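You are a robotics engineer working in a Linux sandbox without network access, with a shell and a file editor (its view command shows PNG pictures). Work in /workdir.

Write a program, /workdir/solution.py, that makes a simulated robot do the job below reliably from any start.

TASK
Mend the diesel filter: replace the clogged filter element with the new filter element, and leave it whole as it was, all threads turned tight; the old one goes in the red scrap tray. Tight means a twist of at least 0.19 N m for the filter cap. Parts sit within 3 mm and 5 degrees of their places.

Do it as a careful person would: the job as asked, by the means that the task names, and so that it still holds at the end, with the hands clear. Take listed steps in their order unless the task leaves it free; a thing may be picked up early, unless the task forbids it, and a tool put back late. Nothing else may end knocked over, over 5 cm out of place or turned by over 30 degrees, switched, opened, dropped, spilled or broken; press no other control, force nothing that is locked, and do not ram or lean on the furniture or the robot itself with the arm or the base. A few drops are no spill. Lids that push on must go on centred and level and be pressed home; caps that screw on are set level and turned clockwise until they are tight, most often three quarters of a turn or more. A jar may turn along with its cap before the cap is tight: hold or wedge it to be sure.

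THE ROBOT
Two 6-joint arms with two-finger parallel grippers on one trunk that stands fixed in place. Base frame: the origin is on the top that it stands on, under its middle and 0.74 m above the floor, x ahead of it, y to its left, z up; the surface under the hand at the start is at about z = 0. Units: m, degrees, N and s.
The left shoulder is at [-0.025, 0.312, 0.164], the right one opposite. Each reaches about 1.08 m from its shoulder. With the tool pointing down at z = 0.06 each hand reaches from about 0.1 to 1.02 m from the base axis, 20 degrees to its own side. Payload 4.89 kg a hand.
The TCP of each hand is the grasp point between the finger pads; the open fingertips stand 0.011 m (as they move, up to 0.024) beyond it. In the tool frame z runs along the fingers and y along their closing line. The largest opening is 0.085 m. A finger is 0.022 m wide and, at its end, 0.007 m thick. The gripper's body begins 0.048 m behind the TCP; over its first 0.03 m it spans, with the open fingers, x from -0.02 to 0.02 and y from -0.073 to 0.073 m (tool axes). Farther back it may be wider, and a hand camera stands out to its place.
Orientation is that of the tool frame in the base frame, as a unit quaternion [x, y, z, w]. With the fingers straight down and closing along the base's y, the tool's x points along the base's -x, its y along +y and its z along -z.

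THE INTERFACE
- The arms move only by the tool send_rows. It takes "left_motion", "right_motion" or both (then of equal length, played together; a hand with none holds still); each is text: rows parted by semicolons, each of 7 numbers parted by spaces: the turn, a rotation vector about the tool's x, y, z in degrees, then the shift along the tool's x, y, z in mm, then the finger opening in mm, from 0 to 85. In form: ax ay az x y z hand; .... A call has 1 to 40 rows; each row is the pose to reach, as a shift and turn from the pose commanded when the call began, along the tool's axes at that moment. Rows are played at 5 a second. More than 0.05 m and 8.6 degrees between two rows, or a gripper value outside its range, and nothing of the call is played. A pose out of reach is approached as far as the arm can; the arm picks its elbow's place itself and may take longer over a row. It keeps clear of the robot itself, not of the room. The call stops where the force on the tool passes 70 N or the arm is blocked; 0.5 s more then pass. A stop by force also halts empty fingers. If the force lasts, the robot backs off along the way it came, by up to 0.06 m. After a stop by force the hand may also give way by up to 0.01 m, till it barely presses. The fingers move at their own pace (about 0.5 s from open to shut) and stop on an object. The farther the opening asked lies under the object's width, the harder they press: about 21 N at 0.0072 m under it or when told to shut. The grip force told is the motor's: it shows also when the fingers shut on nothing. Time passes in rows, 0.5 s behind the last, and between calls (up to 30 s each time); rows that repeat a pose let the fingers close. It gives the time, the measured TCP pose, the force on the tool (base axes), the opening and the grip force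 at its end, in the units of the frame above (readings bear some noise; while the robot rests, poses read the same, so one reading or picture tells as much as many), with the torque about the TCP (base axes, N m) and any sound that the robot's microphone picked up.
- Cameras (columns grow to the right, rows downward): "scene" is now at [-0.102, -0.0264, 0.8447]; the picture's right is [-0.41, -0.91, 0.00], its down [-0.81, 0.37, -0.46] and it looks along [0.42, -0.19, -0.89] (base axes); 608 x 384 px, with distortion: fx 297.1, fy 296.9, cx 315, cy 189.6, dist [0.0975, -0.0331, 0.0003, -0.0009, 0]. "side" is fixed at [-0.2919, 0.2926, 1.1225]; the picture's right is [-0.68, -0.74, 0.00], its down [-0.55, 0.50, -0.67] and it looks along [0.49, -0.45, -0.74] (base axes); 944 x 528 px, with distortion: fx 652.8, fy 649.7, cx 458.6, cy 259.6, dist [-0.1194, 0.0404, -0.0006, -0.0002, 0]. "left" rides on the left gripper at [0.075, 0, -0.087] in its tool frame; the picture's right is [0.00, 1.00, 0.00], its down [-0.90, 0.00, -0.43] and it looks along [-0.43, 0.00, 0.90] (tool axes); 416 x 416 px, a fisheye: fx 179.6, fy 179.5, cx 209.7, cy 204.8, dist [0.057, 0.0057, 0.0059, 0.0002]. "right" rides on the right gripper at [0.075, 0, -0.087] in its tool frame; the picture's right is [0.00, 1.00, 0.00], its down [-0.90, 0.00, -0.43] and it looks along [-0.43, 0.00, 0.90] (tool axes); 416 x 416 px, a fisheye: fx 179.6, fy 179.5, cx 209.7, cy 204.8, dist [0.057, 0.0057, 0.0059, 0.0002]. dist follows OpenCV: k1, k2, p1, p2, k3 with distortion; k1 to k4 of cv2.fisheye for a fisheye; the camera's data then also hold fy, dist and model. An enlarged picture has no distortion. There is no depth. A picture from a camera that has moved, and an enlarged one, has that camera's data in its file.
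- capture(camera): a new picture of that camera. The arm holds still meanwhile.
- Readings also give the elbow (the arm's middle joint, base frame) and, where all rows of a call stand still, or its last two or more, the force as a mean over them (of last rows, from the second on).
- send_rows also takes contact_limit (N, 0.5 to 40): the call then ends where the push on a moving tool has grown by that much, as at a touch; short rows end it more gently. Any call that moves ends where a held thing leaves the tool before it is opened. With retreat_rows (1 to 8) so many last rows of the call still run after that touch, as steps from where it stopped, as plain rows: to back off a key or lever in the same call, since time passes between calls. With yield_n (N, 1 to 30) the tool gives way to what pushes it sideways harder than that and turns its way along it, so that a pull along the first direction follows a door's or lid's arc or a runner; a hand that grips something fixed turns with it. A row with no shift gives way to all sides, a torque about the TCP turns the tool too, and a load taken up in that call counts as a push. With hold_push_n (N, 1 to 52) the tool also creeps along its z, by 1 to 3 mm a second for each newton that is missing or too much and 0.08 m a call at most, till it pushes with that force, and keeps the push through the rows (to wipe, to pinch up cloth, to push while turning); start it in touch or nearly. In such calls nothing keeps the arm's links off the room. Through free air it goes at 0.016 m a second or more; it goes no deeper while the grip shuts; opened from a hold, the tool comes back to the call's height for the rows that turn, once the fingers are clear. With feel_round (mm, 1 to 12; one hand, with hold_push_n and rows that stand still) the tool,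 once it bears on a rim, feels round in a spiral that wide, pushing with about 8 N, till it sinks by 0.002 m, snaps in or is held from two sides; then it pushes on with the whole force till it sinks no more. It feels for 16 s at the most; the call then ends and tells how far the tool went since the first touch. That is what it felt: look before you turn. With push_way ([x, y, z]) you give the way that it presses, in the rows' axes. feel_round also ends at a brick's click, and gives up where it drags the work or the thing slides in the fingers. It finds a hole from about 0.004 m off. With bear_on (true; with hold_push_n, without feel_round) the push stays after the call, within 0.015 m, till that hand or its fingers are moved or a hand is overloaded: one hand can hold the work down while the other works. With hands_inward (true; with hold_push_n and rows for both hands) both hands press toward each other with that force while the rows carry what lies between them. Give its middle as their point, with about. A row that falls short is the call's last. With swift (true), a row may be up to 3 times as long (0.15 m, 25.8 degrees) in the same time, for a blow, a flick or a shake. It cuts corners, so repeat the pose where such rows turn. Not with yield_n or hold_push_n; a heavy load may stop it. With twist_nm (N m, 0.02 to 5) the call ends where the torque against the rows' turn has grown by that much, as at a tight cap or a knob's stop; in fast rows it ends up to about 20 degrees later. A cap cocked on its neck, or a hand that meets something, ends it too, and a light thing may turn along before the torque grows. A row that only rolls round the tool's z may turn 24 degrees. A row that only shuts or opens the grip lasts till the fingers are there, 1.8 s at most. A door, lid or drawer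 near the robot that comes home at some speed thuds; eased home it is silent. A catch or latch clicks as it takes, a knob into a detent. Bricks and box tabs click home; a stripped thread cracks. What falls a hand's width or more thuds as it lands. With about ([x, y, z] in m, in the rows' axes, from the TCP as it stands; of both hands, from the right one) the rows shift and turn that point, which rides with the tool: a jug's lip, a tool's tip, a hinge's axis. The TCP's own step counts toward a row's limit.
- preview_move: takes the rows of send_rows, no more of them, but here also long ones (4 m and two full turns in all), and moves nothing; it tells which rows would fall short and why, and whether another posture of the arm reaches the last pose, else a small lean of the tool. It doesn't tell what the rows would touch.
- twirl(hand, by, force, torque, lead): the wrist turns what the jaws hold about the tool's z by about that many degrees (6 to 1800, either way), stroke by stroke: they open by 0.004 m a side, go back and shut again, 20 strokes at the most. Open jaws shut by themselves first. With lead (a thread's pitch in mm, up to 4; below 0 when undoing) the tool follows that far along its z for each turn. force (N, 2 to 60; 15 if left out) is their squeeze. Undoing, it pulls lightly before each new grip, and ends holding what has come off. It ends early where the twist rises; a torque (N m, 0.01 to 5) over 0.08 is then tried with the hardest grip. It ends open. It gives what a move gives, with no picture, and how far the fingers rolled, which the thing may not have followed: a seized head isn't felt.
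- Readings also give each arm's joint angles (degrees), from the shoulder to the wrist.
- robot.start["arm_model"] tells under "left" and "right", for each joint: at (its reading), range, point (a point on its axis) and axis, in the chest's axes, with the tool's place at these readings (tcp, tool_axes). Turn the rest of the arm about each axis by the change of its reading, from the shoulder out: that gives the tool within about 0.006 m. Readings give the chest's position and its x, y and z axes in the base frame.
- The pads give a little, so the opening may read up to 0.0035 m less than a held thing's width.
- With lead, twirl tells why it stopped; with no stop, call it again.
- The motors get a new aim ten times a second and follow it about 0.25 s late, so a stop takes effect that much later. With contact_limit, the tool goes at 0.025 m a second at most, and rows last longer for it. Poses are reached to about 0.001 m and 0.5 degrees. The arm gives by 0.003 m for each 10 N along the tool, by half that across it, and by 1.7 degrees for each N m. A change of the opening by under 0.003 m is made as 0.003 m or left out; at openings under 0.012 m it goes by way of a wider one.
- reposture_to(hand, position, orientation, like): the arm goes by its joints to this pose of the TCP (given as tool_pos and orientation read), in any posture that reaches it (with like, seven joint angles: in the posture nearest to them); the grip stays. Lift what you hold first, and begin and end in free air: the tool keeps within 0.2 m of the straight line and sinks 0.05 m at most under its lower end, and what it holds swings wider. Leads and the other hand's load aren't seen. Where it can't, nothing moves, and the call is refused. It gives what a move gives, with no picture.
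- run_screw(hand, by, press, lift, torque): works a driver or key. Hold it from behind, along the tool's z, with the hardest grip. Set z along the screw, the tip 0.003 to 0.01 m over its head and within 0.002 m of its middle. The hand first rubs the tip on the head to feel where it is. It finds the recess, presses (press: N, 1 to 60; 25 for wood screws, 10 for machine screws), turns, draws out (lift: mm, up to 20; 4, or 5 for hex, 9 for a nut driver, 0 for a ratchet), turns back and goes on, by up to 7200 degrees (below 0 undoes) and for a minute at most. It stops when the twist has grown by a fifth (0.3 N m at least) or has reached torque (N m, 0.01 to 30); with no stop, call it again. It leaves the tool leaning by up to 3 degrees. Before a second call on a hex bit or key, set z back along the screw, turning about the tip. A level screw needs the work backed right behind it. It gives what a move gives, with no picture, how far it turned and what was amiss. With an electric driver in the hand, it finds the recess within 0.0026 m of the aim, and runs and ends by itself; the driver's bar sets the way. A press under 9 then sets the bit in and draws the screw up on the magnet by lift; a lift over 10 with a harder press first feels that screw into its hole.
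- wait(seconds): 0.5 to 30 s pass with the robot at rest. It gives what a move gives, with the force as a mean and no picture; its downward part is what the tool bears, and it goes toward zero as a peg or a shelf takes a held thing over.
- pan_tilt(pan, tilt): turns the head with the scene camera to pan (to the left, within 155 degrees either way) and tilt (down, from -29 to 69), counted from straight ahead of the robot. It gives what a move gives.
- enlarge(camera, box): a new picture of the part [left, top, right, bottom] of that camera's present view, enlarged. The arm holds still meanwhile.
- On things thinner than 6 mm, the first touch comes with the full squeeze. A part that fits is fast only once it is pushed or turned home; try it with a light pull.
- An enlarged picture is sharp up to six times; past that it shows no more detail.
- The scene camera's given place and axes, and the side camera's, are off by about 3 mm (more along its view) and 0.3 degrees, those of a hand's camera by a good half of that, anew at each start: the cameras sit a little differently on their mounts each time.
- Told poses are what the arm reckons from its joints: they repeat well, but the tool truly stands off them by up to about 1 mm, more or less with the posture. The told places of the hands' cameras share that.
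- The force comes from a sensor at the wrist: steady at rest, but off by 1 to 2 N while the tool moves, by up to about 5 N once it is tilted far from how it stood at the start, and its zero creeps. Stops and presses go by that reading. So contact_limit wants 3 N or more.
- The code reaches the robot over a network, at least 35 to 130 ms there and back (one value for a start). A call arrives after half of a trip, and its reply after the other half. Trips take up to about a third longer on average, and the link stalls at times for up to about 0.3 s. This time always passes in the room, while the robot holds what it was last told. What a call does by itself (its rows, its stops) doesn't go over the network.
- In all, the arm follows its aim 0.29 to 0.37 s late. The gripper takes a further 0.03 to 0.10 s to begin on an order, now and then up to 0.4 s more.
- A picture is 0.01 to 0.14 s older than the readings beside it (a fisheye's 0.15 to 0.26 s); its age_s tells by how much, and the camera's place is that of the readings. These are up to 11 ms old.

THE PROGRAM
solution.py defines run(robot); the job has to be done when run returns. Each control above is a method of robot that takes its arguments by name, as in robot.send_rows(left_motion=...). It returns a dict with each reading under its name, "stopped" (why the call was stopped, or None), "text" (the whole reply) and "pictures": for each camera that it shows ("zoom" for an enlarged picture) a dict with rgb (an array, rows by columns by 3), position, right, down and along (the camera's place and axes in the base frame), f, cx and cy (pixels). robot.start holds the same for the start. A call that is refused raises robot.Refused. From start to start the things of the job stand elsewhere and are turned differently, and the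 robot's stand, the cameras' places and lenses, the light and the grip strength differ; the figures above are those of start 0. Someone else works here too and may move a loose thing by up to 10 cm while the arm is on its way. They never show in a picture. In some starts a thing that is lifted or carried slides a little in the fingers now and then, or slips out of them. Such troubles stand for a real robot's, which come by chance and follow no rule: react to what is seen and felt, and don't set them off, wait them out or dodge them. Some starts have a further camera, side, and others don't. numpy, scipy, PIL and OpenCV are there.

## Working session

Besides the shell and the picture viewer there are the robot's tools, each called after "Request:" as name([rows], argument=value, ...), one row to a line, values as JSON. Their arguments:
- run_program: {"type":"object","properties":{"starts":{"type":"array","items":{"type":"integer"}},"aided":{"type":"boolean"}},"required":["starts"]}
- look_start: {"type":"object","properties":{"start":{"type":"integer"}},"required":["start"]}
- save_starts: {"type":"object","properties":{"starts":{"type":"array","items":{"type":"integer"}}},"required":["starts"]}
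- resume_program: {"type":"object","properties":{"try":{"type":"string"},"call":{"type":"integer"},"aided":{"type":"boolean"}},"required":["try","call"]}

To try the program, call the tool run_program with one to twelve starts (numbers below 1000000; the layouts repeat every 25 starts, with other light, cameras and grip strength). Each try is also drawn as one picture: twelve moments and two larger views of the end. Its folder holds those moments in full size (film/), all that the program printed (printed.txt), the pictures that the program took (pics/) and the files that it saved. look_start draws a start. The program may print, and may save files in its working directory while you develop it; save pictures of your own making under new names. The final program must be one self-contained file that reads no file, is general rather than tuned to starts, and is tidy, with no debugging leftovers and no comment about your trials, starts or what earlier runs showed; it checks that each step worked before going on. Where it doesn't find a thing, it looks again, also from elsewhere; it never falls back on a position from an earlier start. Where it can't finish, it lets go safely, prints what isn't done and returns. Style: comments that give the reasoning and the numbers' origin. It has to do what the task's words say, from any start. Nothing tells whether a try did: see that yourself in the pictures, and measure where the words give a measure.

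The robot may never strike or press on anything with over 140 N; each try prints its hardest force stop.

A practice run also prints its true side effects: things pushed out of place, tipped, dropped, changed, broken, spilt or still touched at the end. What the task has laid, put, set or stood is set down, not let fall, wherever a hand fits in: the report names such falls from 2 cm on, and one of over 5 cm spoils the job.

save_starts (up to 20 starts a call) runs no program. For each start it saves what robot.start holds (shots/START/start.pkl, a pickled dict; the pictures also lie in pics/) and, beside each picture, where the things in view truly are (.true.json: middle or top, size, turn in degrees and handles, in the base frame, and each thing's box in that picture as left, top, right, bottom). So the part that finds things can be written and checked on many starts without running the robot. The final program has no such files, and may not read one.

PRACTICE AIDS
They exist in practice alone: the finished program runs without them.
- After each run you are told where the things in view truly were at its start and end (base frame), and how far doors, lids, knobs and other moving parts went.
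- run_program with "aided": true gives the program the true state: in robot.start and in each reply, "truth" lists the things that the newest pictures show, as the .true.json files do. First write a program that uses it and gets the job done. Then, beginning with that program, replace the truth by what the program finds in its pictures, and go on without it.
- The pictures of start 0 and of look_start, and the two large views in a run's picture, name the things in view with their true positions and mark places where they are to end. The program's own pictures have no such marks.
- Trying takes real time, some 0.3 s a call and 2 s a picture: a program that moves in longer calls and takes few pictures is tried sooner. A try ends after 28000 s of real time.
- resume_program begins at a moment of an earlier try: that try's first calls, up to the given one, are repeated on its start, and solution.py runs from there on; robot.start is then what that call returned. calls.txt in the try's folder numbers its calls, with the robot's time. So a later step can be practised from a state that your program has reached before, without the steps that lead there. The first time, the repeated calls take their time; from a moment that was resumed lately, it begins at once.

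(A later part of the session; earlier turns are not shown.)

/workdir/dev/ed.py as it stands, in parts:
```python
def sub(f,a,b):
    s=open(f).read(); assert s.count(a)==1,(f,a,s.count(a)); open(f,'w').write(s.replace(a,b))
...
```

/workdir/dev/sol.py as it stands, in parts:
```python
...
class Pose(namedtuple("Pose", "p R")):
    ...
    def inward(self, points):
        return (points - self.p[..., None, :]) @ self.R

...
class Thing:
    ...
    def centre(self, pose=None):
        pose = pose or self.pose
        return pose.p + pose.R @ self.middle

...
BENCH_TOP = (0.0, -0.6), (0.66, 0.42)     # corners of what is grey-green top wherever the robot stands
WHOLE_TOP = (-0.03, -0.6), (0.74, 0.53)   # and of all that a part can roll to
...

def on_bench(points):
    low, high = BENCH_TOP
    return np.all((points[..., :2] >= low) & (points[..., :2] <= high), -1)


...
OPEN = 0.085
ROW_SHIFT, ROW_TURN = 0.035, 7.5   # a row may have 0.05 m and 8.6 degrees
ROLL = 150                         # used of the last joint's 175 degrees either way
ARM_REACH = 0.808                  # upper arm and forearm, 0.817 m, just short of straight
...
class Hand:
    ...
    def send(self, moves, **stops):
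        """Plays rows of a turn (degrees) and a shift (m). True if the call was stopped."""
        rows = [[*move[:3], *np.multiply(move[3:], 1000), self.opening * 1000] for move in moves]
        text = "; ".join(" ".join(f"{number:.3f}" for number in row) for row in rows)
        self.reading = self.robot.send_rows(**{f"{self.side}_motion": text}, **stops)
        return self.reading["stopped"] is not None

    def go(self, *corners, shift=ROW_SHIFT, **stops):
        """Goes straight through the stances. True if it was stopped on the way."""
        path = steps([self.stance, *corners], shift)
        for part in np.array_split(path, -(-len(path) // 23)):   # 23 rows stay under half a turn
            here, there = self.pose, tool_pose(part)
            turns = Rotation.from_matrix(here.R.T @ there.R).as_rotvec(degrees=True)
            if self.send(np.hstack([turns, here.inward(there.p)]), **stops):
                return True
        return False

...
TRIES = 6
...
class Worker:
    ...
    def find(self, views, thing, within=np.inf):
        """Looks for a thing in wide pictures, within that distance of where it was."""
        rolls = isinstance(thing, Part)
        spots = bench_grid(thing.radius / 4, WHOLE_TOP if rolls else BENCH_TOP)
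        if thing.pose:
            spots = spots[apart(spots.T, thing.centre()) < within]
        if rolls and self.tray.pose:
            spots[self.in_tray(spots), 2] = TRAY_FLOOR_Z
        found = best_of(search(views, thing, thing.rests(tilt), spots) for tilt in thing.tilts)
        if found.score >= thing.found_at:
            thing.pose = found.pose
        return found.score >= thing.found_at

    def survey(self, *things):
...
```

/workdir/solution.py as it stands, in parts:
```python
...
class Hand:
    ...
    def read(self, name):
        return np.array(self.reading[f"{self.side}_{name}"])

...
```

```bash
cd /workdir && cat src/f_job.py; cat dev/build.py dev/harness.py dev/x3.py dev/p.py
```

```text
# ---------------------------------------------------------------------------------------------
# The job. Each step looks first, acts only if there is something left to do, and is repeated
# till a look shows that it is done; so a mishap only means another round.
# ---------------------------------------------------------------------------------------------

TIGHT = 0.19     # N m, from the task
SEAL = 0.15      # N m more than the running thread takes: the cap has met its seal
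HOME = 0.45      # N m; squeezing the seal takes up to 0.38, then the cap bears on the housing


class FilterChange(Worker):
    def clear_right_arm(self):
        """Swings the idle arm up and round to the back, which also turns its shoulder away."""
        hand = self.other_hand
        start = raised(hand.stance, HIGH_Z)
        angle, radius = bearing(start[:3] - hand.base), apart(start, hand.base)
        arc = [stance(at(hand.base, start[2]) + turn(Z, a) @ X * r, start[3] + a - angle)
               for a, r in np.linspace((angle, radius), (-140, 0.48), 2 + int(abs(angle + 140) / 4))]
        if hand.go(*arc, shift=0.045):
            raise Unfinished("the right arm was stopped on its way aside")
        self.rise(HIGH_Z)
        return True

    def find_everything(self):
        """The housing's axis is measured from two opposite sides: the mean is free of the camera's
        mounting error, and the difference tells that error."""
        cap_on = [solid.shifted(CAP_SEAT_Z * Z) for solid in self.cap.solids]
        closed = replace(self.housing, solids=self.housing.solids + cap_on)
        self.things.append(closed)
        self.survey(self.tray, self.leaflet, closed, self.new)
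        guess, seen = upright(at(closed.pose.p, CAP_SEAT_Z)), []
        over = at(guess.p, 0.2)
        for yaw in self.hand.middle_yaw(over) + np.array([60, -120]):
            self.travel(stance(over, yaw))
            self.things.remove(closed)
            if self.measure(self.cap, [(guess, 0.012 * np.eye(3))]):
                guess = self.cap.pose
                seen.append((guess.p, self.hand.pose.R))
            self.things.append(closed)
        self.things.remove(closed)
        if len(seen) < 2:
            self.cap.pose = None
            return False
        foot = at(np.mean([p for p, _ in seen], 0), CAP_SEAT_Z)
        self.camera_shift = np.mean([(foot - p) @ R for p, R in seen], 0)
        self.housing.pose, self.cap.pose = Pose(at(foot, 0), closed.pose.R), Pose(foot, guess.R)
        self.old.pose = upright(at(foot, ELEMENT_SEAT_Z))
        return True

    def regrip_cap(self, roll):
        """Takes the cap on the housing's axis, with the last joint at that angle."""
        grip = at(self.housing.pose.p, self.cap.pose.p[2] + self.cap.grip_height)
        goal = stance(grip, self.hand.middle_yaw(grip) + roll)
        if self.held:
            self.release()
        else:
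            self.travel(stance(grip + 0.05 * Z, self.hand.stance[3]))
        self.hand.screw(self.hand.stance[3] - goal[3], per_row=20, pitch=0)
        if self.hand.feel(goal, 6):
            raise Mishap("the fingers touched something on their way round the filter cap")
        self.grip(self.cap)

    def unscrew(self):
        """After each stroke a light pull tells whether the thread still holds: 6 N bend the arm
        by 2 mm, a free cap follows all the way."""
        for _ in range(TRIES + 1):
            self.regrip_cap(-ROLL)
            self.hand.screw(-2 * ROLL, per_row=20, twist_nm=1.5)
            self.check_grip()
            before = self.hand.stance
            self.hand.go(raised(before, before[2] + 0.006), shift=0.001, contact_limit=6)
            if self.hand.pose.p[2] > before[2] + 0.004:
                return
        raise Unfinished("the cap does not come off")

    def take_off_cap(self):
        self.locate(self.cap)
        if self.in_housing(self.cap):
            self.unscrew()
        elif self.in_tray(self.cap.centre()[None]):
            self.reach_for(self.cap)
        else:
            return True
        self.lift()
        self.set_aside()
        return False

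    def tray_places(self):
        """Places that leave the element 8 mm from the tray's walls, the middle first."""
        play = TRAY_INSIDE - self.old.size[0] / 2 - 0.008
        offsets = sorted(itertools.product(*np.linspace(-play, play, 5).T, [TRAY_FLOOR_Z]), key=np.linalg.norm)
        return self.tray.pose.outward(np.array(offsets))

    def find_tray(self):
        if not self.find([self.look()], self.tray, within=0.15):
            self.survey(self.tray)

    def scrap_old_element(self):
        self.locate(self.old)
        if not self.in_housing(self.old):
            self.find_tray()
            if self.in_tray(self.old.centre()[None]):
                return True
        self.reach_for(self.old)
        self.lift()
        self.carry_over(self.tray_places(), 0.1)
        self.find_tray()
        if not self.put(self.tray_places(), over_z=0.06):
            self.set_aside()
        return False

    def fit(self, part):
        """Takes a part from the bench to the housing; if it sits badly in the fingers or does not
        go in, it is stood on the bench for a new grip."""
        self.reach_for(part)
        place = at(self.housing.pose.p, part.housing_z[1])
        if not (self.lift() and self.put([place], over_z=CARRY_Z, fitting=True)):
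            self.set_aside()

    def fit_new_element(self):
        self.locate(self.new)
        if self.in_housing(self.new) and self.new.pose.p[2] < ELEMENT_SEAT_Z + 0.005:
            return True
        self.fit(self.new)
        return False

    def screw_on_cap(self):
        self.locate(self.cap)
        if apart(self.cap.pose.p, self.housing.pose.p) > 0.004:
            self.fit(self.cap)
            return False
        twist = self.tighten()
        self.release()
        self.rise(CAP_SEAT_Z + self.cap.size[2] + 0.05)
        self.locate(self.cap)
        if twist > 1.3 * TIGHT and self.in_housing(self.cap) and self.cap.pose.p[2] < CAP_SEAT_Z + 0.003:
            print(f"The cap is home, tightened with {twist:.2f} N m.")
            return True
        self.unscrew()
        self.lift()
        self.set_aside()
        return False

    def tighten(self):
        """Turns the cap down, and gives the twist that it bears at the end."""
        zero = self.hand.read("moment")[2]
        for stroke in range(TRIES + 1):
            self.regrip_cap(ROLL)
            push = {"hold_push_n": 5} if stroke == 0 else {}   # so that the thread takes
            sealed = self.hand.screw(2 * ROLL, per_row=15, twist_nm=SEAL, **push)
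            self.check_grip()
            if sealed or self.hand.read("moment")[2] - zero > SEAL:
                break
        else:
            return 0.0
        if self.hand.read("joint angles")[-1] < 50 - ROLL:
            self.regrip_cap(0)
        # Against the housing each degree adds 0.6 N m, so the rest goes half a degree at a time.
        for _ in range(100):
            self.hand.screw(0.5, per_row=0.5)
            twist = self.hand.read("moment")[2] - zero
            if twist > HOME:
                break
        self.check_grip()
        return twist

    def withdraw(self):
        self.travel(STATIONS[0])
        return True

    def complete(self, step):
        for _ in range(2 * TRIES):
            try:
                if step():
                    return
            except Mishap as mishap:
                print(f"Trying again: {mishap}.")
                self.let_go()
        raise Unfinished("too many tries")

    def let_go(self):
        """Opens the fingers only where what they hold is borne, and lifts the hand clear."""
        if self.held and self.held.place()[2] > (self.held.housing_z[1] if self.in_housing(self.held) else 0) + 0.01:
            try:
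                self.set_aside()
            except (Unfinished, Mishap, self.robot.Refused):
                if self.held:
                    self.hand.feel(lowered(self.hand.stance, self.held.place()[2] + 0.005), 5)
        self.release()
        self.rise(0.2)


def run(robot):
    job = FilterChange(robot)
    plan = [(job.clear_right_arm, "making room"),
            (job.find_everything, "finding the parts"),
            (job.take_off_cap, "taking off the cap"),
            (job.scrap_old_element, "putting the clogged element in the scrap tray"),
            (job.fit_new_element, "fitting the new element"),
            (job.screw_on_cap, "screwing the cap tight"),
            (job.withdraw, "taking the hand away")]
    for done, (step, _) in enumerate(plan):
        try:
            job.complete(step)
        except (Unfinished, robot.Refused) as reason:
            print(f"Stopped: {reason}. Not done: {'; '.join(what for _, what in plan[done:])}.")
            with suppress(robot.Refused):
                job.let_go()
            return
    print("The filter is mended.")
import glob,sys
src=''.join(open(f).read() for f in sorted(glob.glob('/workdir/src/*.py')))
open('/workdir/dev/sol.py','w').write(src)
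if len(sys.argv)>1:
    extra=''.join(open(f).read() for f in sys.argv[1:] if f!='final')
    open('/workdir/solution.py','w').write(src+extra)


# ===== dev harness =====
import builtins, inspect, pickle, time, traceback
np.set_printoptions(precision=4,suppress=True,linewidth=200)
LOG=open('log.txt','w'); TRUTH={}; DATA=[]
NAMES={'filter cap':'filter cap','clogged element':'clogged filter element','new element':'new filter element','scrap tray':'scrap tray'}
def log(*a): builtins.print(*a,file=LOG,flush=True)
def print(*a): builtins.print(*a); log('PRINT',*a)
def who(): return '/'.join(f.function for f in inspect.stack(0)[::-1] if f.function not in ('run','_run','complete','who','call','send','<module>','wrapped','<listcomp>','<genexpr>','best_of') and f.filename==who.__code__.co_filename)
class Spy:
    def __init__(s,r): s.r=r; s.start=r.start; s.Refused=r.Refused; s.n=0; s.hook=None; s.last=r.start
    def __getattr__(s,name):
        def call(**kw):
            if s.hook: kw=s.hook(name,kw,who()) or kw
            o=getattr(s.r,name)(**kw); s.n+=1
            if name=='send_rows': s.last=o
            for t in o.get('truth',[]): TRUTH[t['name']]=t
            if name=='send_rows':
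                k='left' if 'left_motion' in kw else 'right'; R=Rotation.from_quat(o[k+'_orientation']).as_matrix()
                snd=[x for x in o['text'].split('\n') if 'sound' in x or 'heard' in x or 'thud' in x]
                log(s.n,who(),'t',o['clock'],o[k+'_tool_pos'],'yaw %.0f lean %.1f'%(wrap(bearing(R[:,1])-90),np.degrees(np.arcsin(R[2,0]))),'j7',o[k+'_joint angles'][6],'F',o[k+'_force'],'M',o[k+'_moment'][2],'w',o[k+'_gripper_width'],(o['stopped'] or '')[:110],snd or '')
            elif o.get('pictures'): DATA.append(dict(tag=who(),n=s.n,pic=list(o['pictures'].values())[0],truth=o.get('truth'),pos=s.last['left_tool_pos'],quat=s.last['left_orientation'],width=s.last['left_gripper_width']))
            return o
        return call
def err(thing,pose):
    t=TRUTH.get(NAMES.get(thing.name))
    return ('err %s true tilt %s'%(((thing.centre(pose)-t['centre'])*1000).round(1),t.get('tilt'))) if t and 'centre' in t else ''
def spy_fit(f,label):
    def wrapped(v,thing,*a):
        t0=time.process_time(); r=f(v,thing,*a)
        log('     ',label,who(),'|',thing.name,'%.2f'%r.score,thing.centre(r.pose),'tilt %.1f'%r.pose.tilt(),err(thing,r.pose),'%.1fs'%(time.process_time()-t0)); return r
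    return wrapped
search=spy_fit(search,'SEARCH'); edge_fit=spy_fit(edge_fit,'EDGE')
_run=run
HOOK=None
def run(robot):
    s=Spy(robot)
    if HOOK: s.hook=HOOK(s)
    try: _run(s)
    except Exception: log(traceback.format_exc()); raise
    finally: pickle.dump(DATA,open('pics.pkl','wb'))

# injected drops: the fingers open for a moment part-way through one call
def HOOK(spy):
    rng=np.random.default_rng(int(spy.start['pictures']['left']['rgb'].sum())%100000+SEED)
    pat=PATS[rng.integers(len(PATS))]; state={'done':False}; log('INJECT plan',pat)
    def hook(name,kw,w):
        if state['done'] or name!='send_rows' or pat not in w: return
        rows=[r.split() for r in kw['left_motion'].split(';')]
        k=max(1,int(len(rows)*rng.uniform(0.3,0.9))); rows=rows[:k]; last=list(rows[-1]); w0=last[6]
        if TILT and 'travel' in pat:
            a=rng.uniform(0,2*np.pi); R0=Rotation.from_rotvec(np.array(last[:3],float),degrees=True); n=rng.integers(0,5)
            extra=[[*map(str,(R0*Rotation.from_rotvec([7*j*np.cos(a),7*j*np.sin(a),0],degrees=True)).as_rotvec(degrees=True).round(3)),*last[3:]] for j in range(n+1)]
        else: extra=[last]
        rows+=extra+[extra[-1][:6]+['85']]*5+extra[::-1]+[last]*4
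        state['done']=True; print('INJECTED in',pat)
        return {**kw,'left_motion':'; '.join(' '.join(r) for r in rows[:40])}
    return hook

SEED=0; TILT=True
PATS=['take_off_cap/lift/rise','take_off_cap/set_aside/put/carry_over/travel','screw_on_cap/fit/put/carry_over/travel','take_off_cap/set_aside/put/travel']
```

```bash
cd /workdir && cat runs/027_start29/printed.txt; grep -n "PRINT\|grip \|/grip\|check_hold" runs/027_start29/log.txt | cut -c1-220 | head -100
```

```text
INJECTED in screw_on_cap/fit/put/carry_over/travel
Trying again: the filter cap is not in the fingers.
Trying again: there was no room for the fingers beside the filter cap.
Trying again: the filter cap is not in the fingers.
Trying again: the filter cap is not in the fingers.
Trying again: the filter cap is not in the fingers.
Trying again: the filter cap is not in the fingers.
Stopped: too many tries. Not done: screwing the cap tight; taking the hand away.
22:18 take_off_cap/unscrew/regrip_cap/grip/grip t 49.5 [0.3093, -0.1795, 0.1152] yaw 155 lean 0.1 j7 -149.8 F [0.1, 0.3, 1.9] M 0.01 w 0.062  
25:21 take_off_cap/unscrew/regrip_cap/release/grip t 56.3 [0.3095, -0.1792, 0.1173] yaw 94 lean 0.1 j7 150.0 F [-0.2, -0.2, 0.2] M -0.01 w 0.0853  
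28:24 take_off_cap/unscrew/regrip_cap/grip/grip t 62.7 [0.3096, -0.1795, 0.1177] yaw 155 lean -0.0 j7 -150.0 F [-0.8, -2.3, 3.3] M -0.01 w 0.0612  
31:27 take_off_cap/unscrew/regrip_cap/release/grip t 69.5 [0.3096, -0.1797, 0.1196] yaw 95 lean 0.0 j7 150.2 F [-0.1, 0.2, 0.2] M -0.01 w 0.0853  
34:30 take_off_cap/unscrew/regrip_cap/grip/grip t 76.2 [0.309, -0.1792, 0.1203] yaw 154 lean -0.1 j7 -150.1 F [-1.0, -3.0, 2.2] M 0.0 w 0.0615  
37:33 take_off_cap/unscrew/regrip_cap/release/grip t 83.1 [0.3096, -0.1789, 0.1224] yaw 94 lean -0.2 j7 149.9 F [0.1, 0.1, 0.3] M -0.02 w 0.0848  
40:36 take_off_cap/unscrew/regrip_cap/grip/grip t 89.4 [0.3092, -0.1795, 0.1214] yaw 155 lean -0.0 j7 -149.8 F [-0.2, -0.5, 1.6] M -0.02 w 0.062  
44:      EDGE take_off_cap/lift/check_hold/measure | filter cap 0.77 [ 0.31   -0.179   0.1833] tilt 1.1 err [-0.   1.   0.3] true tilt 0 1.6s
46:      EDGE take_off_cap/set_aside/put/check_hold/measure | filter cap 0.81 [0.4205 0.0587 0.1489] tilt 1.1 err [-0.5 -0.3  0.9] true tilt 1 1.6s
50:46 take_off_cap/set_aside/put/release/grip t 112.1 [0.4197, 0.0611, 0.0383] yaw 90 lean -0.4 j7 120.2 F [-0.1, 0.1, 0.5] M 0.0 w 0.0853  
62:55 scrap_old_element/reach_for/grip/grip t 126.6 [0.3098, -0.1792, 0.1118] yaw 94 lean 0.0 j7 149.9 F [-1.1, 0.2, 1.1] M -0.02 w 0.0495  
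64:      EDGE scrap_old_element/lift/check_hold/measure | clogged element 0.89 [ 0.3097 -0.1785  0.1851] tilt 0.7 err [-0.3  0.5  0.1] true tilt 0 0.8s
68:      EDGE scrap_old_element/put/check_hold/measure | clogged element 0.84 [ 0.3343 -0.3963  0.1033] tilt 0.1 err [ 0.3 -0.3  0.3] true tilt 1 0.8s
71:64 scrap_old_element/put/release/grip t 142.2 [0.334, -0.3956, 0.0859] yaw 88 lean 0.7 j7 150.3 F [-0.9, -0.2, -0.2] M 0.0 w 0.0853  
84:75 fit_new_element/fit/reach_for/grip/grip t 160.0 [0.237, 0.0934, 0.0809] yaw 89 lean -0.4 j7 130.1 F [-1.1, 0.5, 1.3] M -0.03 w 0.0493  
86:      EDGE fit_new_element/fit/lift/check_hold/measure | new element 0.86 [0.2376 0.0938 0.1862] tilt 0.3 err [0.6 0.8 0.2] true tilt 0 0.8s
88:      EDGE fit_new_element/fit/put/check_hold/measure | new element 0.86 [ 0.3106 -0.179   0.1839] tilt 0.7 err [ 0.6  1.  -0.1] true tilt 0 1.0s
92:83 fit_new_element/fit/put/release/grip t 177.1 [0.3094, -0.18, 0.111] yaw 84 lean 0.2 j7 139.9 F [-0.5, -0.2, 0.7] M 0.01 w 0.0853  
104:92 screw_on_cap/fit/reach_for/grip/grip t 193.0 [0.4201, 0.0608, 0.0386] yaw 80 lean 0.2 j7 109.9 F [-0.7, 0.1, 1.0] M 0.0 w 0.0612  
106:      EDGE screw_on_cap/fit/lift/check_hold/measure | filter cap 0.85 [0.42   0.0608 0.1769] tilt 0.2 err [-0.   0.8 -0.1] true tilt 0 1.4s
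107:PRINT INJECTED in screw_on_cap/fit/put/carry_over/travel
109:PRINT Trying again: the filter cap is not in the fingers.
110:96 let_go/release/grip t 203.4 [0.3929, 0.0004, 0.1815] yaw 81 lean 0.2 j7 118.4 F [-0.1, 0.1, 0.4] M -0.02 w 0.0853  
141:PRINT Trying again: there was no room for the fingers beside the filter cap.
142:111 let_go/release/grip t 241.7 [0.4149, -0.2295, 0.0582] yaw 0 lean 0.3 j7 51.0 F [-0.9, 0.9, 3.4] M 0.01 w 0.0853  
165:120 screw_on_cap/fit/reach_for/grip/grip t 272.5 [0.411, -0.2072, 0.0361] yaw -67 lean 0.1 j7 -16.8 F [0.1, -0.1, 0.8] M 0.0 w 0.0615  
167:PRINT Trying again: the filter cap is not in the fingers.
168:122 let_go/release/grip t 275.4 [0.41, -0.2078, 0.0961] yaw -67 lean 0.1 j7 -16.8 F [-0.1, -0.3, -0.3] M -0.02 w 0.0853  
202:132 screw_on_cap/fit/reach_for/grip/grip t 313.6 [0.4191, -0.1984, 0.0371] yaw -54 lean 0.1 j7 -5.3 F [-0.9, 0.2, 2.4] M 0.01 w 0.0615  
204:      EDGE screw_on_cap/fit/lift/check_hold/measure | filter cap 0.78 [ 0.4222 -0.2036  0.1735] tilt 119.5 err [-1.8  1.4  0.5] true tilt 122 0.6s
206:      EDGE screw_on_cap/fit/set_aside/put/check_hold/measure | filter cap 0.74 [0.3594 0.0293 0.1454] tilt 102.5 err [-1.6  1.3  0.4] true tilt 105 0.5s
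207:      EDGE screw_on_cap/fit/set_aside/put/check_hold/measure | filter cap 0.74 [0.3591 0.0293 0.1458] tilt 102.4 err [-1.9  1.3  0.8] true tilt 105 0.6s
211:140 screw_on_cap/fit/set_aside/put/release/grip t 330.1 [0.3575, 0.0325, 0.0394] yaw -57 lean 17.8 j7 -17.0 F [-0.8, -0.2, 0.0] M 0.0 w 0.0848  
235:149 screw_on_cap/fit/reach_for/grip/grip t 357.7 [0.3664, 0.0558, 0.0363] yaw -44 lean -0.0 j7 -10.2 F [-0.6, -0.4, 1.4] M -0.01 w 0.0615  
237:      EDGE screw_on_cap/fit/lift/check_hold/measure | filter cap 0.79 [0.3699 0.0499 0.1738] tilt 125.6 err [-1.1 -1.1 -1.2] true tilt 125 0.5s
239:      EDGE screw_on_cap/fit/set_aside/put/check_hold/measure | filter cap 0.76 [0.3901 0.0597 0.1499] tilt 102.3 err [-0.9 -0.3  0.9] true tilt 102 0.5s
243:157 screw_on_cap/fit/set_aside/put/release/grip t 372.8 [0.3871, 0.0624, 0.0392] yaw -42 lean 23.8 j7 -8.0 F [-1.0, -0.8, -0.4] M -0.04 w 0.0853  
265:167 screw_on_cap/fit/reach_for/grip/grip t 398.4 [0.3856, 0.0705, 0.0351] yaw -39 lean -44.8 j7 -9.6 F [-0.7, 0.6, 3.8] M -0.09 w 0.0615  
267:PRINT Trying again: the filter cap is not in the fingers.
268:169 let_go/release/grip t 402.6 [0.3857, 0.0704, 0.1774] yaw -39 lean -44.8 j7 -9.6 F [-0.2, 1.2, 1.8] M -0.12 w 0.0853  
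296:179 screw_on_cap/fit/reach_for/grip/grip t 434.5 [0.3822, 0.0664, 0.0329] yaw -46 lean -45.4 j7 -16.9 F [0.1, 0.5, 2.6] M -0.07 w 0.0615  
298:      EDGE screw_on_cap/fit/lift/check_hold/measure | filter cap 0.79 [0.3928 0.0568 0.1751] tilt 126.3 err [-0.2  0.8  0.1] true tilt 126 1.8s
300:      EDGE screw_on_cap/fit/set_aside/put/check_hold/measure | filter cap 0.82 [0.3891 0.0597 0.1479] tilt 101.6 err [-0.9  0.7 -0.1] true tilt 101 1.6s
304:187 screw_on_cap/fit/set_aside/put/release/grip t 452.1 [0.3809, 0.0682, 0.0391] yaw -42 lean -21.0 j7 -12.3 F [-0.7, 1.2, 1.1] M -0.05 w 0.0853  
326:197 screw_on_cap/fit/reach_for/grip/grip t 477.6 [0.3846, 0.0706, 0.0361] yaw -42 lean -45.1 j7 -12.7 F [0.0, 1.2, 4.3] M -0.13 w 0.0615  
328:PRINT Trying again: the filter cap is not in the fingers.
329:199 let_go/release/grip t 481.9 [0.3842, 0.0703, 0.1781] yaw -42 lean -45.0 j7 -12.8 F [-0.7, 1.4, 2.0] M -0.11 w 0.0853  
352:208 screw_on_cap/fit/reach_for/grip/grip t 507.7 [0.3568, 0.0582, 0.0357] yaw -112 lean -0.1 j7 -78.6 F [-0.3, 0.4, 1.1] M 0.0 w 0.0615  
354:PRINT Trying again: the filter cap is not in the fingers.
355:210 let_go/release/grip t 510.7 [0.3571, 0.0583, 0.1061] yaw -112 lean -0.1 j7 -78.6 F [-0.4, 0.2, -0.2] M -0.01 w 0.0853  
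387:220 screw_on_cap/fit/reach_for/grip/grip t 545.7 [0.3696, 0.0693, 0.0341] yaw -111 lean -44.9 j7 -107.4 F [-0.1, -0.5, 3.1] M -0.02 w 0.0615  
389:      EDGE screw_on_cap/fit/lift/check_hold/measure | filter cap 0.83 [0.3653 0.0584 0.1741] tilt 125.4 err [-0.7  0.4  0.1] true tilt 125 1.5s
391:      EDGE screw_on_cap/fit/set_aside/put/check_hold/measure | filter cap 0.87 [0.36   0.0298 0.148 ] tilt 102.3 err [-1.   0.8  0. ] true tilt 102 1.5s
395:228 screw_on_cap/fit/set_aside/put/release/grip t 563.3 [0.3623, 0.0389, 0.0393] yaw -107 lean -21.4 j7 -81.6 F [-0.3, 0.1, 1.0] M -0.02 w 0.0853  
439:238 screw_on_cap/fit/reach_for/grip/grip t 616.8 [0.3574, 0.0403, 0.0351] yaw -108 lean -45.3 j7 -97.9 F [-0.1, -0.5, 1.6] M -0.02 w 0.0615  
441:      EDGE screw_on_cap/fit/lift/check_hold/measure | filter cap 0.74 [0.3535 0.0316 0.1756] tilt 101.3 err [0.5 1.6 0.6] true tilt 101 1.2s
442:      EDGE screw_on_cap/fit/lift/check_hold/measure | filter cap 0.74 [0.3538 0.0319 0.1755] tilt 101.1 err [0.8 1.9 0.5] true tilt 101 1.0s
444:      EDGE screw_on_cap/fit/set_aside/put/check_hold/measure | filter cap 0.77 [0.3293 0.0578 0.1504] tilt 2.8 err [-1.7 -2.2  4.4] true tilt 0 1.6s
448:246 screw_on_cap/fit/set_aside/put/release/grip t 636.5 [0.3283, 0.0581, 0.0455] yaw -116 lean 59.0 j7 -39.0 F [-1.2, 0.0, 0.9] M -0.07 w 0.0853  
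458:253 screw_on_cap/fit/reach_for/grip/grip t 650.4 [0.3307, 0.063, 0.0386] yaw -115 lean 0.2 j7 -79.9 F [-0.5, 0.5, 1.5] M 0.01 w 0.0612  
460:      EDGE screw_on_cap/fit/lift/check_hold/measure | filter cap 0.88 [0.3317 0.0644 0.1768] tilt 0.4 err [-0.3  0.4  0.8] true tilt 0 1.4s
462:      EDGE screw_on_cap/fit/put/check_hold/measure | filter cap 0.85 [ 0.3093 -0.1802  0.1714] tilt 0.5 err [-0.7  0.8  0.4] true tilt 0 1.4s
465:260 screw_on_cap/fit/put/release/grip t 664.4 [0.3099, -0.1796, 0.1286] yaw -115 lean -0.9 j7 -60.2 F [-0.3, -0.2, 0.3] M 0.02 w 0.0853  
467:PRINT Stopped: too many tries. Not done: screwing the cap tight; taking the hand away.
468:262 let_go/release/grip t 667.6 [0.3101, -0.1799, 0.2019] yaw -115 lean -0.8 j7 -60.3 F [-0.4, -0.2, -0.7] M 0.01 w 0.0853  
```

```bash
cd /workdir && cat runs/027_start16/printed.txt; tail -40 runs/027_start16/log.txt | cut -c1-260; echo; cat runs/027_start33/printed.txt
```

```text
INJECTED in take_off_cap/set_aside/put/carry_over/travel
Trying again: the filter cap is not in the fingers.
Trying again: the arm did not arrive (it fell short).
Trying again: the arm did not arrive (it fell short).
Stopped: row 1 steps farther than a row can; nothing moved. Not done: taking off the cap; putting the clogged element in the scrap tray; fitting the new element; screwing the cap tight; taking the hand away.
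PRINT Trying again: the filter cap is not in the fingers.
42 let_go/release/grip t 105.0 [0.3187, -0.0901, 0.1728] yaw 93 lean 0.8 j7 142.6 F [0.1, -0.6, -0.4] M 0.01 w 0.0853  
43 let_go/rise/go t 106.3 [0.3188, -0.0901, 0.2002] yaw 93 lean 0.5 j7 142.7 F [-0.6, -0.7, -0.2] M 0.0 w 0.0853  
44 take_off_cap/locate/hover/travel/go t 107.9 [0.3182, -0.0894, 0.1167] yaw 90 lean 0.2 j7 139.9 F [0.0, -0.2, 0.9] M 0.02 w 0.0853  
      SEARCH take_off_cap/locate/find | filter cap 0.23 [ 0.2142 -0.1552  0.0335] tilt 0.0 err [-519.8 -607.2    2.5] true tilt 90 0.4s
      SEARCH take_off_cap/locate/find | filter cap 0.27 [ 0.1973 -0.1568  0.0327] tilt 102.0 err [-536.7 -608.8    1.7] true tilt 90 1.2s
      SEARCH take_off_cap/locate/find | filter cap 0.28 [ 0.1989 -0.1528  0.0336] tilt 125.0 err [-535.1 -604.8    2.6] true tilt 90 1.2s
      SEARCH take_off_cap/locate/find | filter cap 0.26 [ 0.2142 -0.1552  0.0335] tilt 180.0 err [-519.8 -607.2    2.5] true tilt 90 0.4s
46 take_off_cap/locate/survey/travel/go t 114.5 [0.3713, -0.1212, 0.2436] yaw -4 lean 0.1 j7 44.1 F [-0.2, -0.3, -0.8] M -0.01 w 0.0853  
47 take_off_cap/locate/survey/travel/go t 117.8 [0.4204, -0.1506, 0.36] yaw -90 lean 0.3 j7 -43.7 F [-0.8, -0.9, -0.3] M -0.01 w 0.0853  
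49 take_off_cap/locate/survey/travel/go t 120.4 [0.1988, -0.0004, 0.3297] yaw -150 lean 0.2 j7 -95.6 F [-0.3, -0.2, 0.5] M -0.01 w 0.0853  
      SEARCH take_off_cap/locate/survey/find | filter cap 0.42 [ 0.1997 -0.1503  0.0335] tilt 0.0 err [-534.3 -602.3    2.5] true tilt 90 1.5s
      SEARCH take_off_cap/locate/survey/find | filter cap 0.63 [-0.0753  0.0713  0.0327] tilt 102.0 err [-809.3 -380.7    1.7] true tilt 90 6.0s
      SEARCH take_off_cap/locate/survey/find | filter cap 0.61 [-0.0688  0.0761  0.0336] tilt 125.0 err [-802.8 -375.9    2.6] true tilt 90 5.9s
      SEARCH take_off_cap/locate/survey/find | filter cap 0.48 [-0.0413  0.0454  0.0335] tilt 180.0 err [-775.3 -406.6    2.5] true tilt 90 1.1s
51 take_off_cap/locate/hover/travel/go t 139.1 [0.1848, 0.0418, 0.3295] yaw -70 lean -29.9 j7 -23.4 F [-0.3, -0.8, 0.2] M 0.07 w 0.0853  
52 take_off_cap/locate/hover/travel/go t 143.0 [-0.0751, 0.0725, 0.1181] yaw -70 lean -29.9 j7 26.2 F [-0.4, -0.8, 0.9] M 0.09 w 0.0853  
      SEARCH take_off_cap/locate/find | filter cap 0.16 [-0.0025  0.0486  0.0335] tilt 0.0 err [-736.5 -403.4    2.5] true tilt 90 0.3s
      SEARCH take_off_cap/locate/find | filter cap 0.18 [-0.0009  0.0591  0.0327] tilt 102.0 err [-734.9 -392.9    1.7] true tilt 90 1.0s
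      SEARCH take_off_cap/locate/find | filter cap 0.16 [-0.0009  0.0438  0.0336] tilt 125.0 err [-734.9 -408.2    2.6] true tilt 90 1.0s
      SEARCH take_off_cap/locate/find | filter cap 0.15 [-0.0251  0.0559  0.0335] tilt 180.0 err [-759.1 -396.1    2.5] true tilt 90 0.3s
54 take_off_cap/locate/survey/travel/go t 149.8 [0.4207, 0.1472, 0.3598] yaw 45 lean 0.1 j7 64.4 F [0.3, -0.5, -0.8] M 0.01 w 0.0853  
56 take_off_cap/locate/survey/travel/go t 152.0 [0.3597, 0.0505, 0.3794] yaw 0 lean 0.3 j7 34.8 F [-0.2, -0.1, -0.5] M 0.0 w 0.0853  
      SEARCH take_off_cap/locate/survey/find | filter cap 0.51 [-0.0235  0.0519  0.0335] tilt 0.0 err [-757.5 -400.1    2.5] true tilt 90 1.4s
      SEARCH take_off_cap/locate/survey/find | filter cap 0.64 [-0.0624  0.3834  0.0327] tilt 102.0 err [-796.4  -68.6    1.7] true tilt 90 5.1s
      SEARCH take_off_cap/locate/survey/find | filter cap 0.52 [-0.0025  0.0486  0.0336] tilt 125.0 err [-736.5 -403.4    2.6] true tilt 90 4.9s
      SEARCH take_off_cap/locate/survey/find | filter cap 0.50 [-0.0122  0.0559  0.0335] tilt 180.0 err [-746.2 -396.1    2.5] true tilt 90 1.1s
58 take_off_cap/locate/hover/travel/go t 168.0 [0.0185, 0.3222, 0.3778] yaw 5 lean -24.7 j7 100.4 F [-1.2, -1.2, 0.0] M 0.08 w 0.0853  
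59 take_off_cap/locate/hover/travel/go t 170.5 [-0.0644, 0.3836, 0.1891] yaw 7 lean -30.0 j7 146.3 F [-1.4, -1.4, 0.3] M 0.1 w 0.0853  
PRINT Trying again: the arm did not arrive (it fell short).
60 let_go/release/grip t 171.8 [-0.0643, 0.3835, 0.1888] yaw 7 lean -29.8 j7 146.2 F [-1.3, -2.0, 0.1] M 0.14 w 0.0853  
61 let_go/rise/go t 172.9 [-0.0641, 0.3836, 0.1996] yaw 7 lean -29.8 j7 146.2 F [-0.6, -1.3, -0.5] M 0.07 w 0.0853  
62 take_off_cap/locate/hover/travel/go t 173.8 [-0.064, 0.3837, 0.1934] yaw 10 lean -29.9 j7 147.8 F [-0.6, -1.7, 0.3] M 0.12 w 0.0853  
PRINT Trying again: the arm did not arrive (it fell short).
63 let_go/release/grip t 175.1 [-0.0641, 0.3836, 0.1936] yaw 10 lean -29.8 j7 147.8 F [-1.0, -1.7, -0.2] M 0.12 w 0.0853  
64 let_go/rise/go t 176.2 [-0.0639, 0.3835, 0.1994] yaw 10 lean -29.8 j7 147.8 F [-0.9, -2.1, -0.1] M 0.13 w 0.0853  
65 take_off_cap/locate/hover/travel/go t 179.9 [-0.0653, 0.3831, 0.2787] yaw -51 lean -2.2 j7 29.4 F [-0.6, -1.0, 0.5] M 0.03 w 0.0853  
PRINT Stopped: row 1 steps farther than a row can; nothing moved. Not done: taking off the cap; putting the clogged element in the scrap tray; fitting the new element; screwing the cap tight; taking the hand away.
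66 let_go/release/grip t 181.3 [-0.0656, 0.3831, 0.2794] yaw -51 lean -2.0 j7 29.3 F [0.0, -1.0, -0.1] M 0.02 w 0.0853  
67 let_go/rise/go t 182.2 [-0.0656, 0.3831, 0.2794] yaw -51 lean -2.0 j7 29.3 F [-0.3, -0.7, 0.1] M 0.02 w 0.0853  

INJECTED in screw_on_cap/fit/put/carry_over/travel
Trying again: the filter cap is not in the fingers.
Trying again: the filter cap is not in the fingers.
Trying again: the filter cap is not in the fingers.
The cap is home, tightened with 0.46 N m.
The filter is mended.
```

```bash
cd /workdir && for r in 160,168 262,268 323,329 350,355; do sed -n ${r}p runs/027_start29/log.txt | cut -c1-330; echo; done; grep -n -B4 "not in the fingers" runs/027_start33/log.txt | cut -c1-330
```

```text
      EDGE screw_on_cap/locate/measure | filter cap 0.53 [ 0.4229 -0.2251  0.0327] tilt 115.1 err [  8.9 -12.1   0.7] true tilt 126 1.1s
      EDGE screw_on_cap/locate/measure | filter cap 0.52 [ 0.4235 -0.2128  0.0336] tilt 123.3 err [9.5 0.2 1.6] true tilt 126 0.9s
      EDGE screw_on_cap/locate/measure | filter cap 0.81 [ 0.4128 -0.2126  0.0336] tilt 125.3 err [-1.2  0.4  1.6] true tilt 126 1.0s
118 screw_on_cap/fit/reach_for/travel/go t 266.7 [0.4108, -0.2072, 0.1003] yaw -67 lean 0.1 j7 -16.9 F [-0.1, 0.0, 0.5] M -0.01 w 0.0853  
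119 screw_on_cap/fit/reach_for/feel/go t 271.0 [0.4103, -0.2065, 0.0355] yaw -67 lean 0.1 j7 -16.8 F [0.0, 0.2, 0.5] M -0.01 w 0.0853  
120 screw_on_cap/fit/reach_for/grip/grip t 272.5 [0.411, -0.2072, 0.0361] yaw -67 lean 0.1 j7 -16.8 F [0.1, -0.1, 0.8] M 0.0 w 0.0615  
121 screw_on_cap/fit/lift/rise/go t 273.9 [0.4098, -0.2078, 0.0958] yaw -67 lean 0.1 j7 -16.7 F [-0.6, 0.2, 0.3] M -0.03 w 0.0473 stopped in row 5 (left hand): the held thing left the tool; the commanded pose is now the measured one 
PRINT Trying again: the filter cap is not in the fingers.
122 let_go/release/grip t 275.4 [0.41, -0.2078, 0.0961] yaw -67 lean 0.1 j7 -16.8 F [-0.1, -0.3, -0.3] M -0.02 w 0.0853  

      EDGE screw_on_cap/locate/measure | filter cap 0.79 [0.3943 0.0636 0.0327] tilt 101.6 err [-0.7 -0.4 -0.3] true tilt 101 0.5s
165 screw_on_cap/fit/reach_for/travel/go t 392.5 [0.3856, 0.0713, 0.0996] yaw -39 lean -45.3 j7 -9.6 F [-0.5, 1.2, 2.3] M -0.09 w 0.0853  
166 screw_on_cap/fit/reach_for/feel/go t 396.7 [0.3857, 0.0706, 0.0348] yaw -39 lean -44.8 j7 -9.7 F [-0.3, 1.4, 2.5] M -0.12 w 0.0853  
167 screw_on_cap/fit/reach_for/grip/grip t 398.4 [0.3856, 0.0705, 0.0351] yaw -39 lean -44.8 j7 -9.6 F [-0.7, 0.6, 3.8] M -0.09 w 0.0615  
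168 screw_on_cap/fit/lift/rise/go t 401.0 [0.3858, 0.0704, 0.1775] yaw -39 lean -44.8 j7 -9.6 F [-0.6, 1.0, 1.8] M -0.07 w 0.0473 stopped in row 11 (left hand): the held thing left the tool; the commanded pose is now the measured one ['heard: thud']
PRINT Trying again: the filter cap is not in the fingers.
169 let_go/release/grip t 402.6 [0.3857, 0.0704, 0.1774] yaw -39 lean -44.8 j7 -9.6 F [-0.2, 1.2, 1.8] M -0.12 w 0.0853  

      EDGE screw_on_cap/locate/measure | filter cap 0.78 [0.3933 0.0629 0.0327] tilt 101.7 err [-0.7 -0.1 -0.3] true tilt 101 0.8s
195 screw_on_cap/fit/reach_for/travel/go t 471.6 [0.3851, 0.0705, 0.0998] yaw -41 lean -45.1 j7 -12.1 F [-0.4, 1.1, 2.3] M -0.1 w 0.0853  
196 screw_on_cap/fit/reach_for/feel/go t 475.9 [0.3847, 0.0705, 0.0356] yaw -42 lean -45.0 j7 -12.7 F [0.0, 1.3, 2.2] M -0.14 w 0.0853  
197 screw_on_cap/fit/reach_for/grip/grip t 477.6 [0.3846, 0.0706, 0.0361] yaw -42 lean -45.1 j7 -12.7 F [0.0, 1.2, 4.3] M -0.13 w 0.0615  
198 screw_on_cap/fit/lift/rise/go t 480.2 [0.3842, 0.0703, 0.1781] yaw -42 lean -45.0 j7 -12.8 F [-0.2, 1.1, 1.9] M -0.13 w 0.0473 stopped in row 11 (left hand): the held thing left the tool; the commanded pose is now the measured one ['heard: thud']
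PRINT Trying again: the filter cap is not in the fingers.
199 let_go/release/grip t 481.9 [0.3842, 0.0703, 0.1781] yaw -42 lean -45.0 j7 -12.8 F [-0.7, 1.4, 2.0] M -0.11 w 0.0853  

206 screw_on_cap/fit/reach_for/travel/go t 501.7 [0.3576, 0.0575, 0.1003] yaw -113 lean -0.1 j7 -78.7 F [-1.0, 0.1, 0.0] M -0.01 w 0.0853  
207 screw_on_cap/fit/reach_for/feel/go t 506.0 [0.3568, 0.0583, 0.0355] yaw -112 lean -0.1 j7 -78.6 F [-0.4, -0.1, 0.4] M 0.0 w 0.0853  
208 screw_on_cap/fit/reach_for/grip/grip t 507.7 [0.3568, 0.0582, 0.0357] yaw -112 lean -0.1 j7 -78.6 F [-0.3, 0.4, 1.1] M 0.0 w 0.0615  
209 screw_on_cap/fit/lift/rise/go t 509.3 [0.3571, 0.0583, 0.1062] yaw -112 lean -0.1 j7 -78.6 F [-0.8, -0.1, -0.3] M -0.02 w 0.0473 stopped in row 6 (left hand): the held thing left the tool; the commanded pose is now the measured one 
PRINT Trying again: the filter cap is not in the fingers.
210 let_go/release/grip t 510.7 [0.3571, 0.0583, 0.1061] yaw -112 lean -0.1 j7 -78.6 F [-0.4, 0.2, -0.2] M -0.01 w 0.0853  

106-93 screw_on_cap/fit/lift/rise/go t 195.8 [0.3607, 0.0599, 0.1809] yaw 86 lean -0.1 j7 119.8 F [0.3, -0.3, -0.6] M 0.0 w 0.0617  
107-      EDGE screw_on_cap/fit/lift/check_hold/measure | filter cap 0.80 [0.3608 0.0596 0.1766] tilt 0.4 err [-0.2 -0.4  0.6] true tilt 0 1.2s
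108-PRINT INJECTED in screw_on_cap/fit/put/carry_over/travel
109-95 screw_on_cap/fit/put/carry_over/travel/go t 201.4 [0.342, -0.0298, 0.1808] yaw 86 lean 0.0 j7 129.0 F [-0.5, -0.4, 0.6] M 0.01 w 0.0468  ['heard: thud']
110:PRINT Trying again: the filter cap is not in the fingers.
--
131-103 screw_on_cap/fit/reach_for/travel/go t 226.7 [0.3309, 0.1297, 0.1005] yaw -42 lean -0.1 j7 -14.8 F [-0.2, 0.0, 0.4] M 0.01 w 0.0849  
132-104 screw_on_cap/fit/reach_for/feel/go t 231.1 [0.3305, 0.1303, 0.0361] yaw -42 lean -0.0 j7 -14.8 F [0.3, -0.4, 0.4] M 0.01 w 0.0849  
133-105 screw_on_cap/fit/reach_for/grip/grip t 232.6 [0.3313, 0.13, 0.0364] yaw -42 lean 0.3 j7 -14.8 F [-0.4, -0.3, 3.4] M 0.01 w 0.062  
134-106 screw_on_cap/fit/lift/rise/go t 235.5 [0.3305, 0.1304, 0.1791] yaw -42 lean 0.2 j7 -14.5 F [0.0, 0.2, -1.2] M -0.01 w 0.0524  
135:PRINT Trying again: the filter cap is not in the fingers.
--
191-132 screw_on_cap/fit/reach_for/travel/go t 310.6 [0.4491, 0.1199, 0.1007] yaw -12 lean 0.1 j7 9.8 F [-0.4, -0.1, 0.5] M 0.01 w 0.0853  
192-133 screw_on_cap/fit/reach_for/feel/go t 314.8 [0.4497, 0.1201, 0.0381] yaw -12 lean 0.0 j7 10.0 F [-0.1, -0.1, 0.1] M 0.01 w 0.0853  
193-134 screw_on_cap/fit/reach_for/grip/grip t 316.5 [0.4497, 0.1201, 0.0384] yaw -11 lean 0.0 j7 10.5 F [-0.4, -0.5, 0.9] M 0.02 w 0.0617  
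194-135 screw_on_cap/fit/lift/rise/go t 318.0 [0.4494, 0.1203, 0.1019] yaw -11 lean -0.0 j7 10.2 F [-0.8, -0.3, -0.1] M -0.01 w 0.0471 stopped in row 5 (left hand): the held thing left the tool; the commanded pose is now the measured one 
195:PRINT Trying again: the filter cap is not in the fingers.
```

```bash
cd /workdir && cat dev/drops.py; python3 dev/drops.py 1 | tail -60; ls runs | tail -40; ls runs/027_start29
```

```text
import glob,re,sys
n=0
for f in sorted(glob.glob('runs/0*/log.txt')):
    if int(f[5:8])<int(sys.argv[1]): continue
    L=open(f).read().split('\n'); n+=1
    for i,l in enumerate(L):
        if l.startswith('PRINT') and 'not in the fingers' in l and not any('INJECTED' in x for x in L[i-3:i]):
            prev=L[i-1].split(' yaw')[0]; nxt=next((x for x in L[i:] if 'true tilt' in x),'')
            m=re.search(r'\[([^\]]*)\] tilt \S+ err \[([^\]]*)\] true tilt (\S+)',nxt)
            t=[round(float(a)-float(b)/1000,3) for a,b in zip(m.group(1).split(),m.group(2).split())] if m else None
            print(f[5:-8],prev,'->',t,m and m.group(3))
print(n)
017_start1 93 screw_on_cap/fit/lift/rise/go t 184.1 [0.1198, -0.1799, 0.1377] -> None None
017_start13 98 fit_new_element/fit/lift/rise/go t 203.2 [0.0603, -0.1797, 0.1371] -> [0.06, -0.181, 0.043] 0
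017_start13 122 fit_new_element/fit/lift/rise/go t 243.4 [0.0605, -0.1792, 0.1444] -> [0.061, -0.178, 0.043] 0
017_start14 160 screw_on_cap/fit/lift/rise/go t 330.2 [0.21, 0.0307, 0.1509] -> None None
017_start30 56 scrap_old_element/lift/rise/go t 125.8 [0.3102, -0.0801, 0.2248] -> None None
022_start1 78 fit_new_element/fit/lift/rise/go t 164.8 [0.2152, 0.1653, 0.2246] -> [0.203, 0.163, 0.043] 0
022_start1 87 fit_new_element/fit/lift/rise/go t 177.4 [0.2033, 0.1635, 0.1591] -> [0.202, 0.164, 0.043] 0
022_start27 56 scrap_old_element/lift/rise/go t 132.0 [0.3098, -0.1792, 0.1839] -> [0.31, -0.181, 0.073] 0
022_start27 101 screw_on_cap/fit/lift/rise/go t 217.4 [0.3797, 0.0601, 0.1261] -> [0.384, 0.151, 0.034] 0
022_start30 82 fit_new_element/fit/set_aside/put/carry_over/travel/go t 181.3 [0.2308, 0.0934, 0.2095] -> [0.183, 0.078, 0.043] 0
023_start2 60 scrap_old_element/lift/rise/go t 151.4 [0.3094, -0.1795, 0.2242] -> [0.311, -0.179, 0.073] 0
024_start14 81 tumble/travel/go t 191.6 [0.2596, 0.0595, 0.1504] -> None None
025_start15 76 fit_new_element/fit/lift/rise/go t 165.7 [0.2065, 0.1551, 0.1557] -> [0.205, 0.155, 0.043] 0
025_start15 85 fit_new_element/fit/lift/rise/go t 179.2 [0.2056, 0.1552, 0.1584] -> [0.205, 0.155, 0.043] 0
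025_start28 58 scrap_old_element/carry_over/travel/go t 135.9 [0.3898, -0.3784, 0.1855] -> [0.415, -0.349, 0.029] 90
026_start29 78 fit_new_element/fit/put/carry_over/travel/go t 161.1 [0.2614, -0.0028, 0.2231] -> [0.241, 0.076, 0.043] 0
027_start29 121 screw_on_cap/fit/lift/rise/go t 273.9 [0.4098, -0.2078, 0.0958] -> [0.423, -0.205, 0.032] 122
027_start29 168 screw_on_cap/fit/lift/rise/go t 401.0 [0.3858, 0.0704, 0.1775] -> [0.391, 0.056, 0.032] 126
027_start29 198 screw_on_cap/fit/lift/rise/go t 480.2 [0.3842, 0.0703, 0.1781] -> [0.356, 0.052, 0.032] 126
027_start29 209 screw_on_cap/fit/lift/rise/go t 509.3 [0.3571, 0.0583, 0.1062] -> [0.366, 0.058, 0.032] 126
027_start33 106 screw_on_cap/fit/lift/rise/go t 235.5 [0.3305, 0.1304, 0.1791] -> [0.457, 0.13, 0.033] 101
027_start33 135 screw_on_cap/fit/lift/rise/go t 318.0 [0.4494, 0.1203, 0.1019] -> [0.446, 0.128, 0.034] 0
027_start41 73 scrap_old_element/lift/rise/go t 168.3 [0.3099, -0.1801, 0.1954] -> [0.31, -0.179, 0.073] 0
027_start9 102 fit_new_element/fit/lift/rise/go t 218.8 [0.2432, -0.0465, 0.1512] -> [0.243, -0.045, 0.043] 0
114
024_start0
024_start1
024_start10
024_start11
024_start14
024_start2
024_start3
024_start36
024_start4
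024_start6
024_start7
024_start8
025_start0
025_start15
025_start16
025_start17
025_start18
025_start19
025_start26
025_start28
025_start29
025_start31
025_start5
025_start9
026_start16
026_start29
026_start5
026_start9
027_start16
027_start29
027_start33
027_start34
027_start35
027_start36
027_start37
027_start39
027_start40
027_start41
027_start5
027_start9
calls.txt
film
film.png
log.txt
pics
pics.pkl
printed.txt
solution.py
```

```bash
cd /workdir && cp -r src dev/src_v3 && cat dev/ed.py && PYTHONPATH=dev python3 - <<'EOF'
from ed import *
sub(C,'''def on_bench(points):
    low, high = BENCH_TOP
''','''def on_bench(points, corners=BENCH_TOP):
    low, high = corners
''')
sub(E,'''        if found.score >= thing.found_at:
            thing.pose = found.pose
        return found.score >= thing.found_at
''','''        if found.score < thing.found_at or not on_bench(thing.centre(found.pose), WHOLE_TOP):
            return False
        thing.pose = found.pose
        return True
''')
sub(D,'''ROW_SHIFT, ROW_TURN = 0.035, 7.5   # a row may have 0.05 m and 8.6 degrees
''','''ROW_LIMITS = 8.5, 0.049            # turn and shift of the longest row that the robot plays
ROW_TURN, ROW_SHIFT = 7.5, 0.035   # of an ordinary row
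''')
sub(D,'''        """Goes straight through the stances. True if it was stopped on the way."""''','''        """Goes straight through the stances. True if it was stopped or fell behind on the way."""''')
sub(D,'''            if self.send(np.hstack([turns, here.inward(there.p)]), **stops):
                return True
''','''            shifts = here.inward(there.p)
            behind = np.any(np.linalg.norm([turns[0], shifts[0]], axis=1) > ROW_LIMITS)
            if behind or self.send(np.hstack([turns, shifts]), **stops):
                return True
''')
sub(F,'''        for _ in range(2 * TRIES):
            try:
                if step():''','''        for _ in range(4 * TRIES):
            try:
                if step():''')
EOF
grep -h "SEARCH.*leaflet" runs/02[2-7]*/log.txt | awk -F'[][]' '{print $2}' | sort | uniq | awk '{print $1,$2}' | sort -n | sed -n '1,3p;$p'; grep -h "SEARCH.*leaflet" runs/02[2-7]*/log.txt | awk -F'[][]' '{print $2}' | awk '{print $2,$1}' | sort -n | sed -n '1,3p;$p'; grep -m3 -i "grasp" runs/027_start29/calls.txt | cut -c1-300
```

```text
def sub(f,a,b):
    s=open(f).read(); assert s.count(a)==1,(f,a,s.count(a)); open(f,'w').write(s.replace(a,b))
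def between(f,a,b,new):
    s=open(f).read(); i=s.index(a); j=s.index(b,i); open(f,'w').write(s[:i]+new+s[j:])
A,B,C,D,E,F=['/workdir/src/'+n+'.py' for n in 'a_geometry b_things c_vision d_hand e_bench f_job'.split()]
0.4734 -0.3026
0.4749 -0.289
0.4774 -0.3026
0.6236 -0.1282
-0.3163 0.5834
-0.3026 0.4734
-0.3026 0.4774
0.0165 0.6116
```

```bash
cd /workdir && cat > dev/p.py <<'EOF'

SEED=1; TILT=True
PATS=['scrap_old_element/carry_over/travel','fit_new_element/fit/put/carry_over/travel','fit_new_element/fit/put/carry_over/travel','scrap_old_element/carry_over/travel','fit_new_element/fit/put/travel']
EOF
python3 dev/build.py dev/harness.py dev/x3.py dev/p.py && python3 -c "import ast;ast.parse(open('solution.py').read())"
```

```text
(no output)
```

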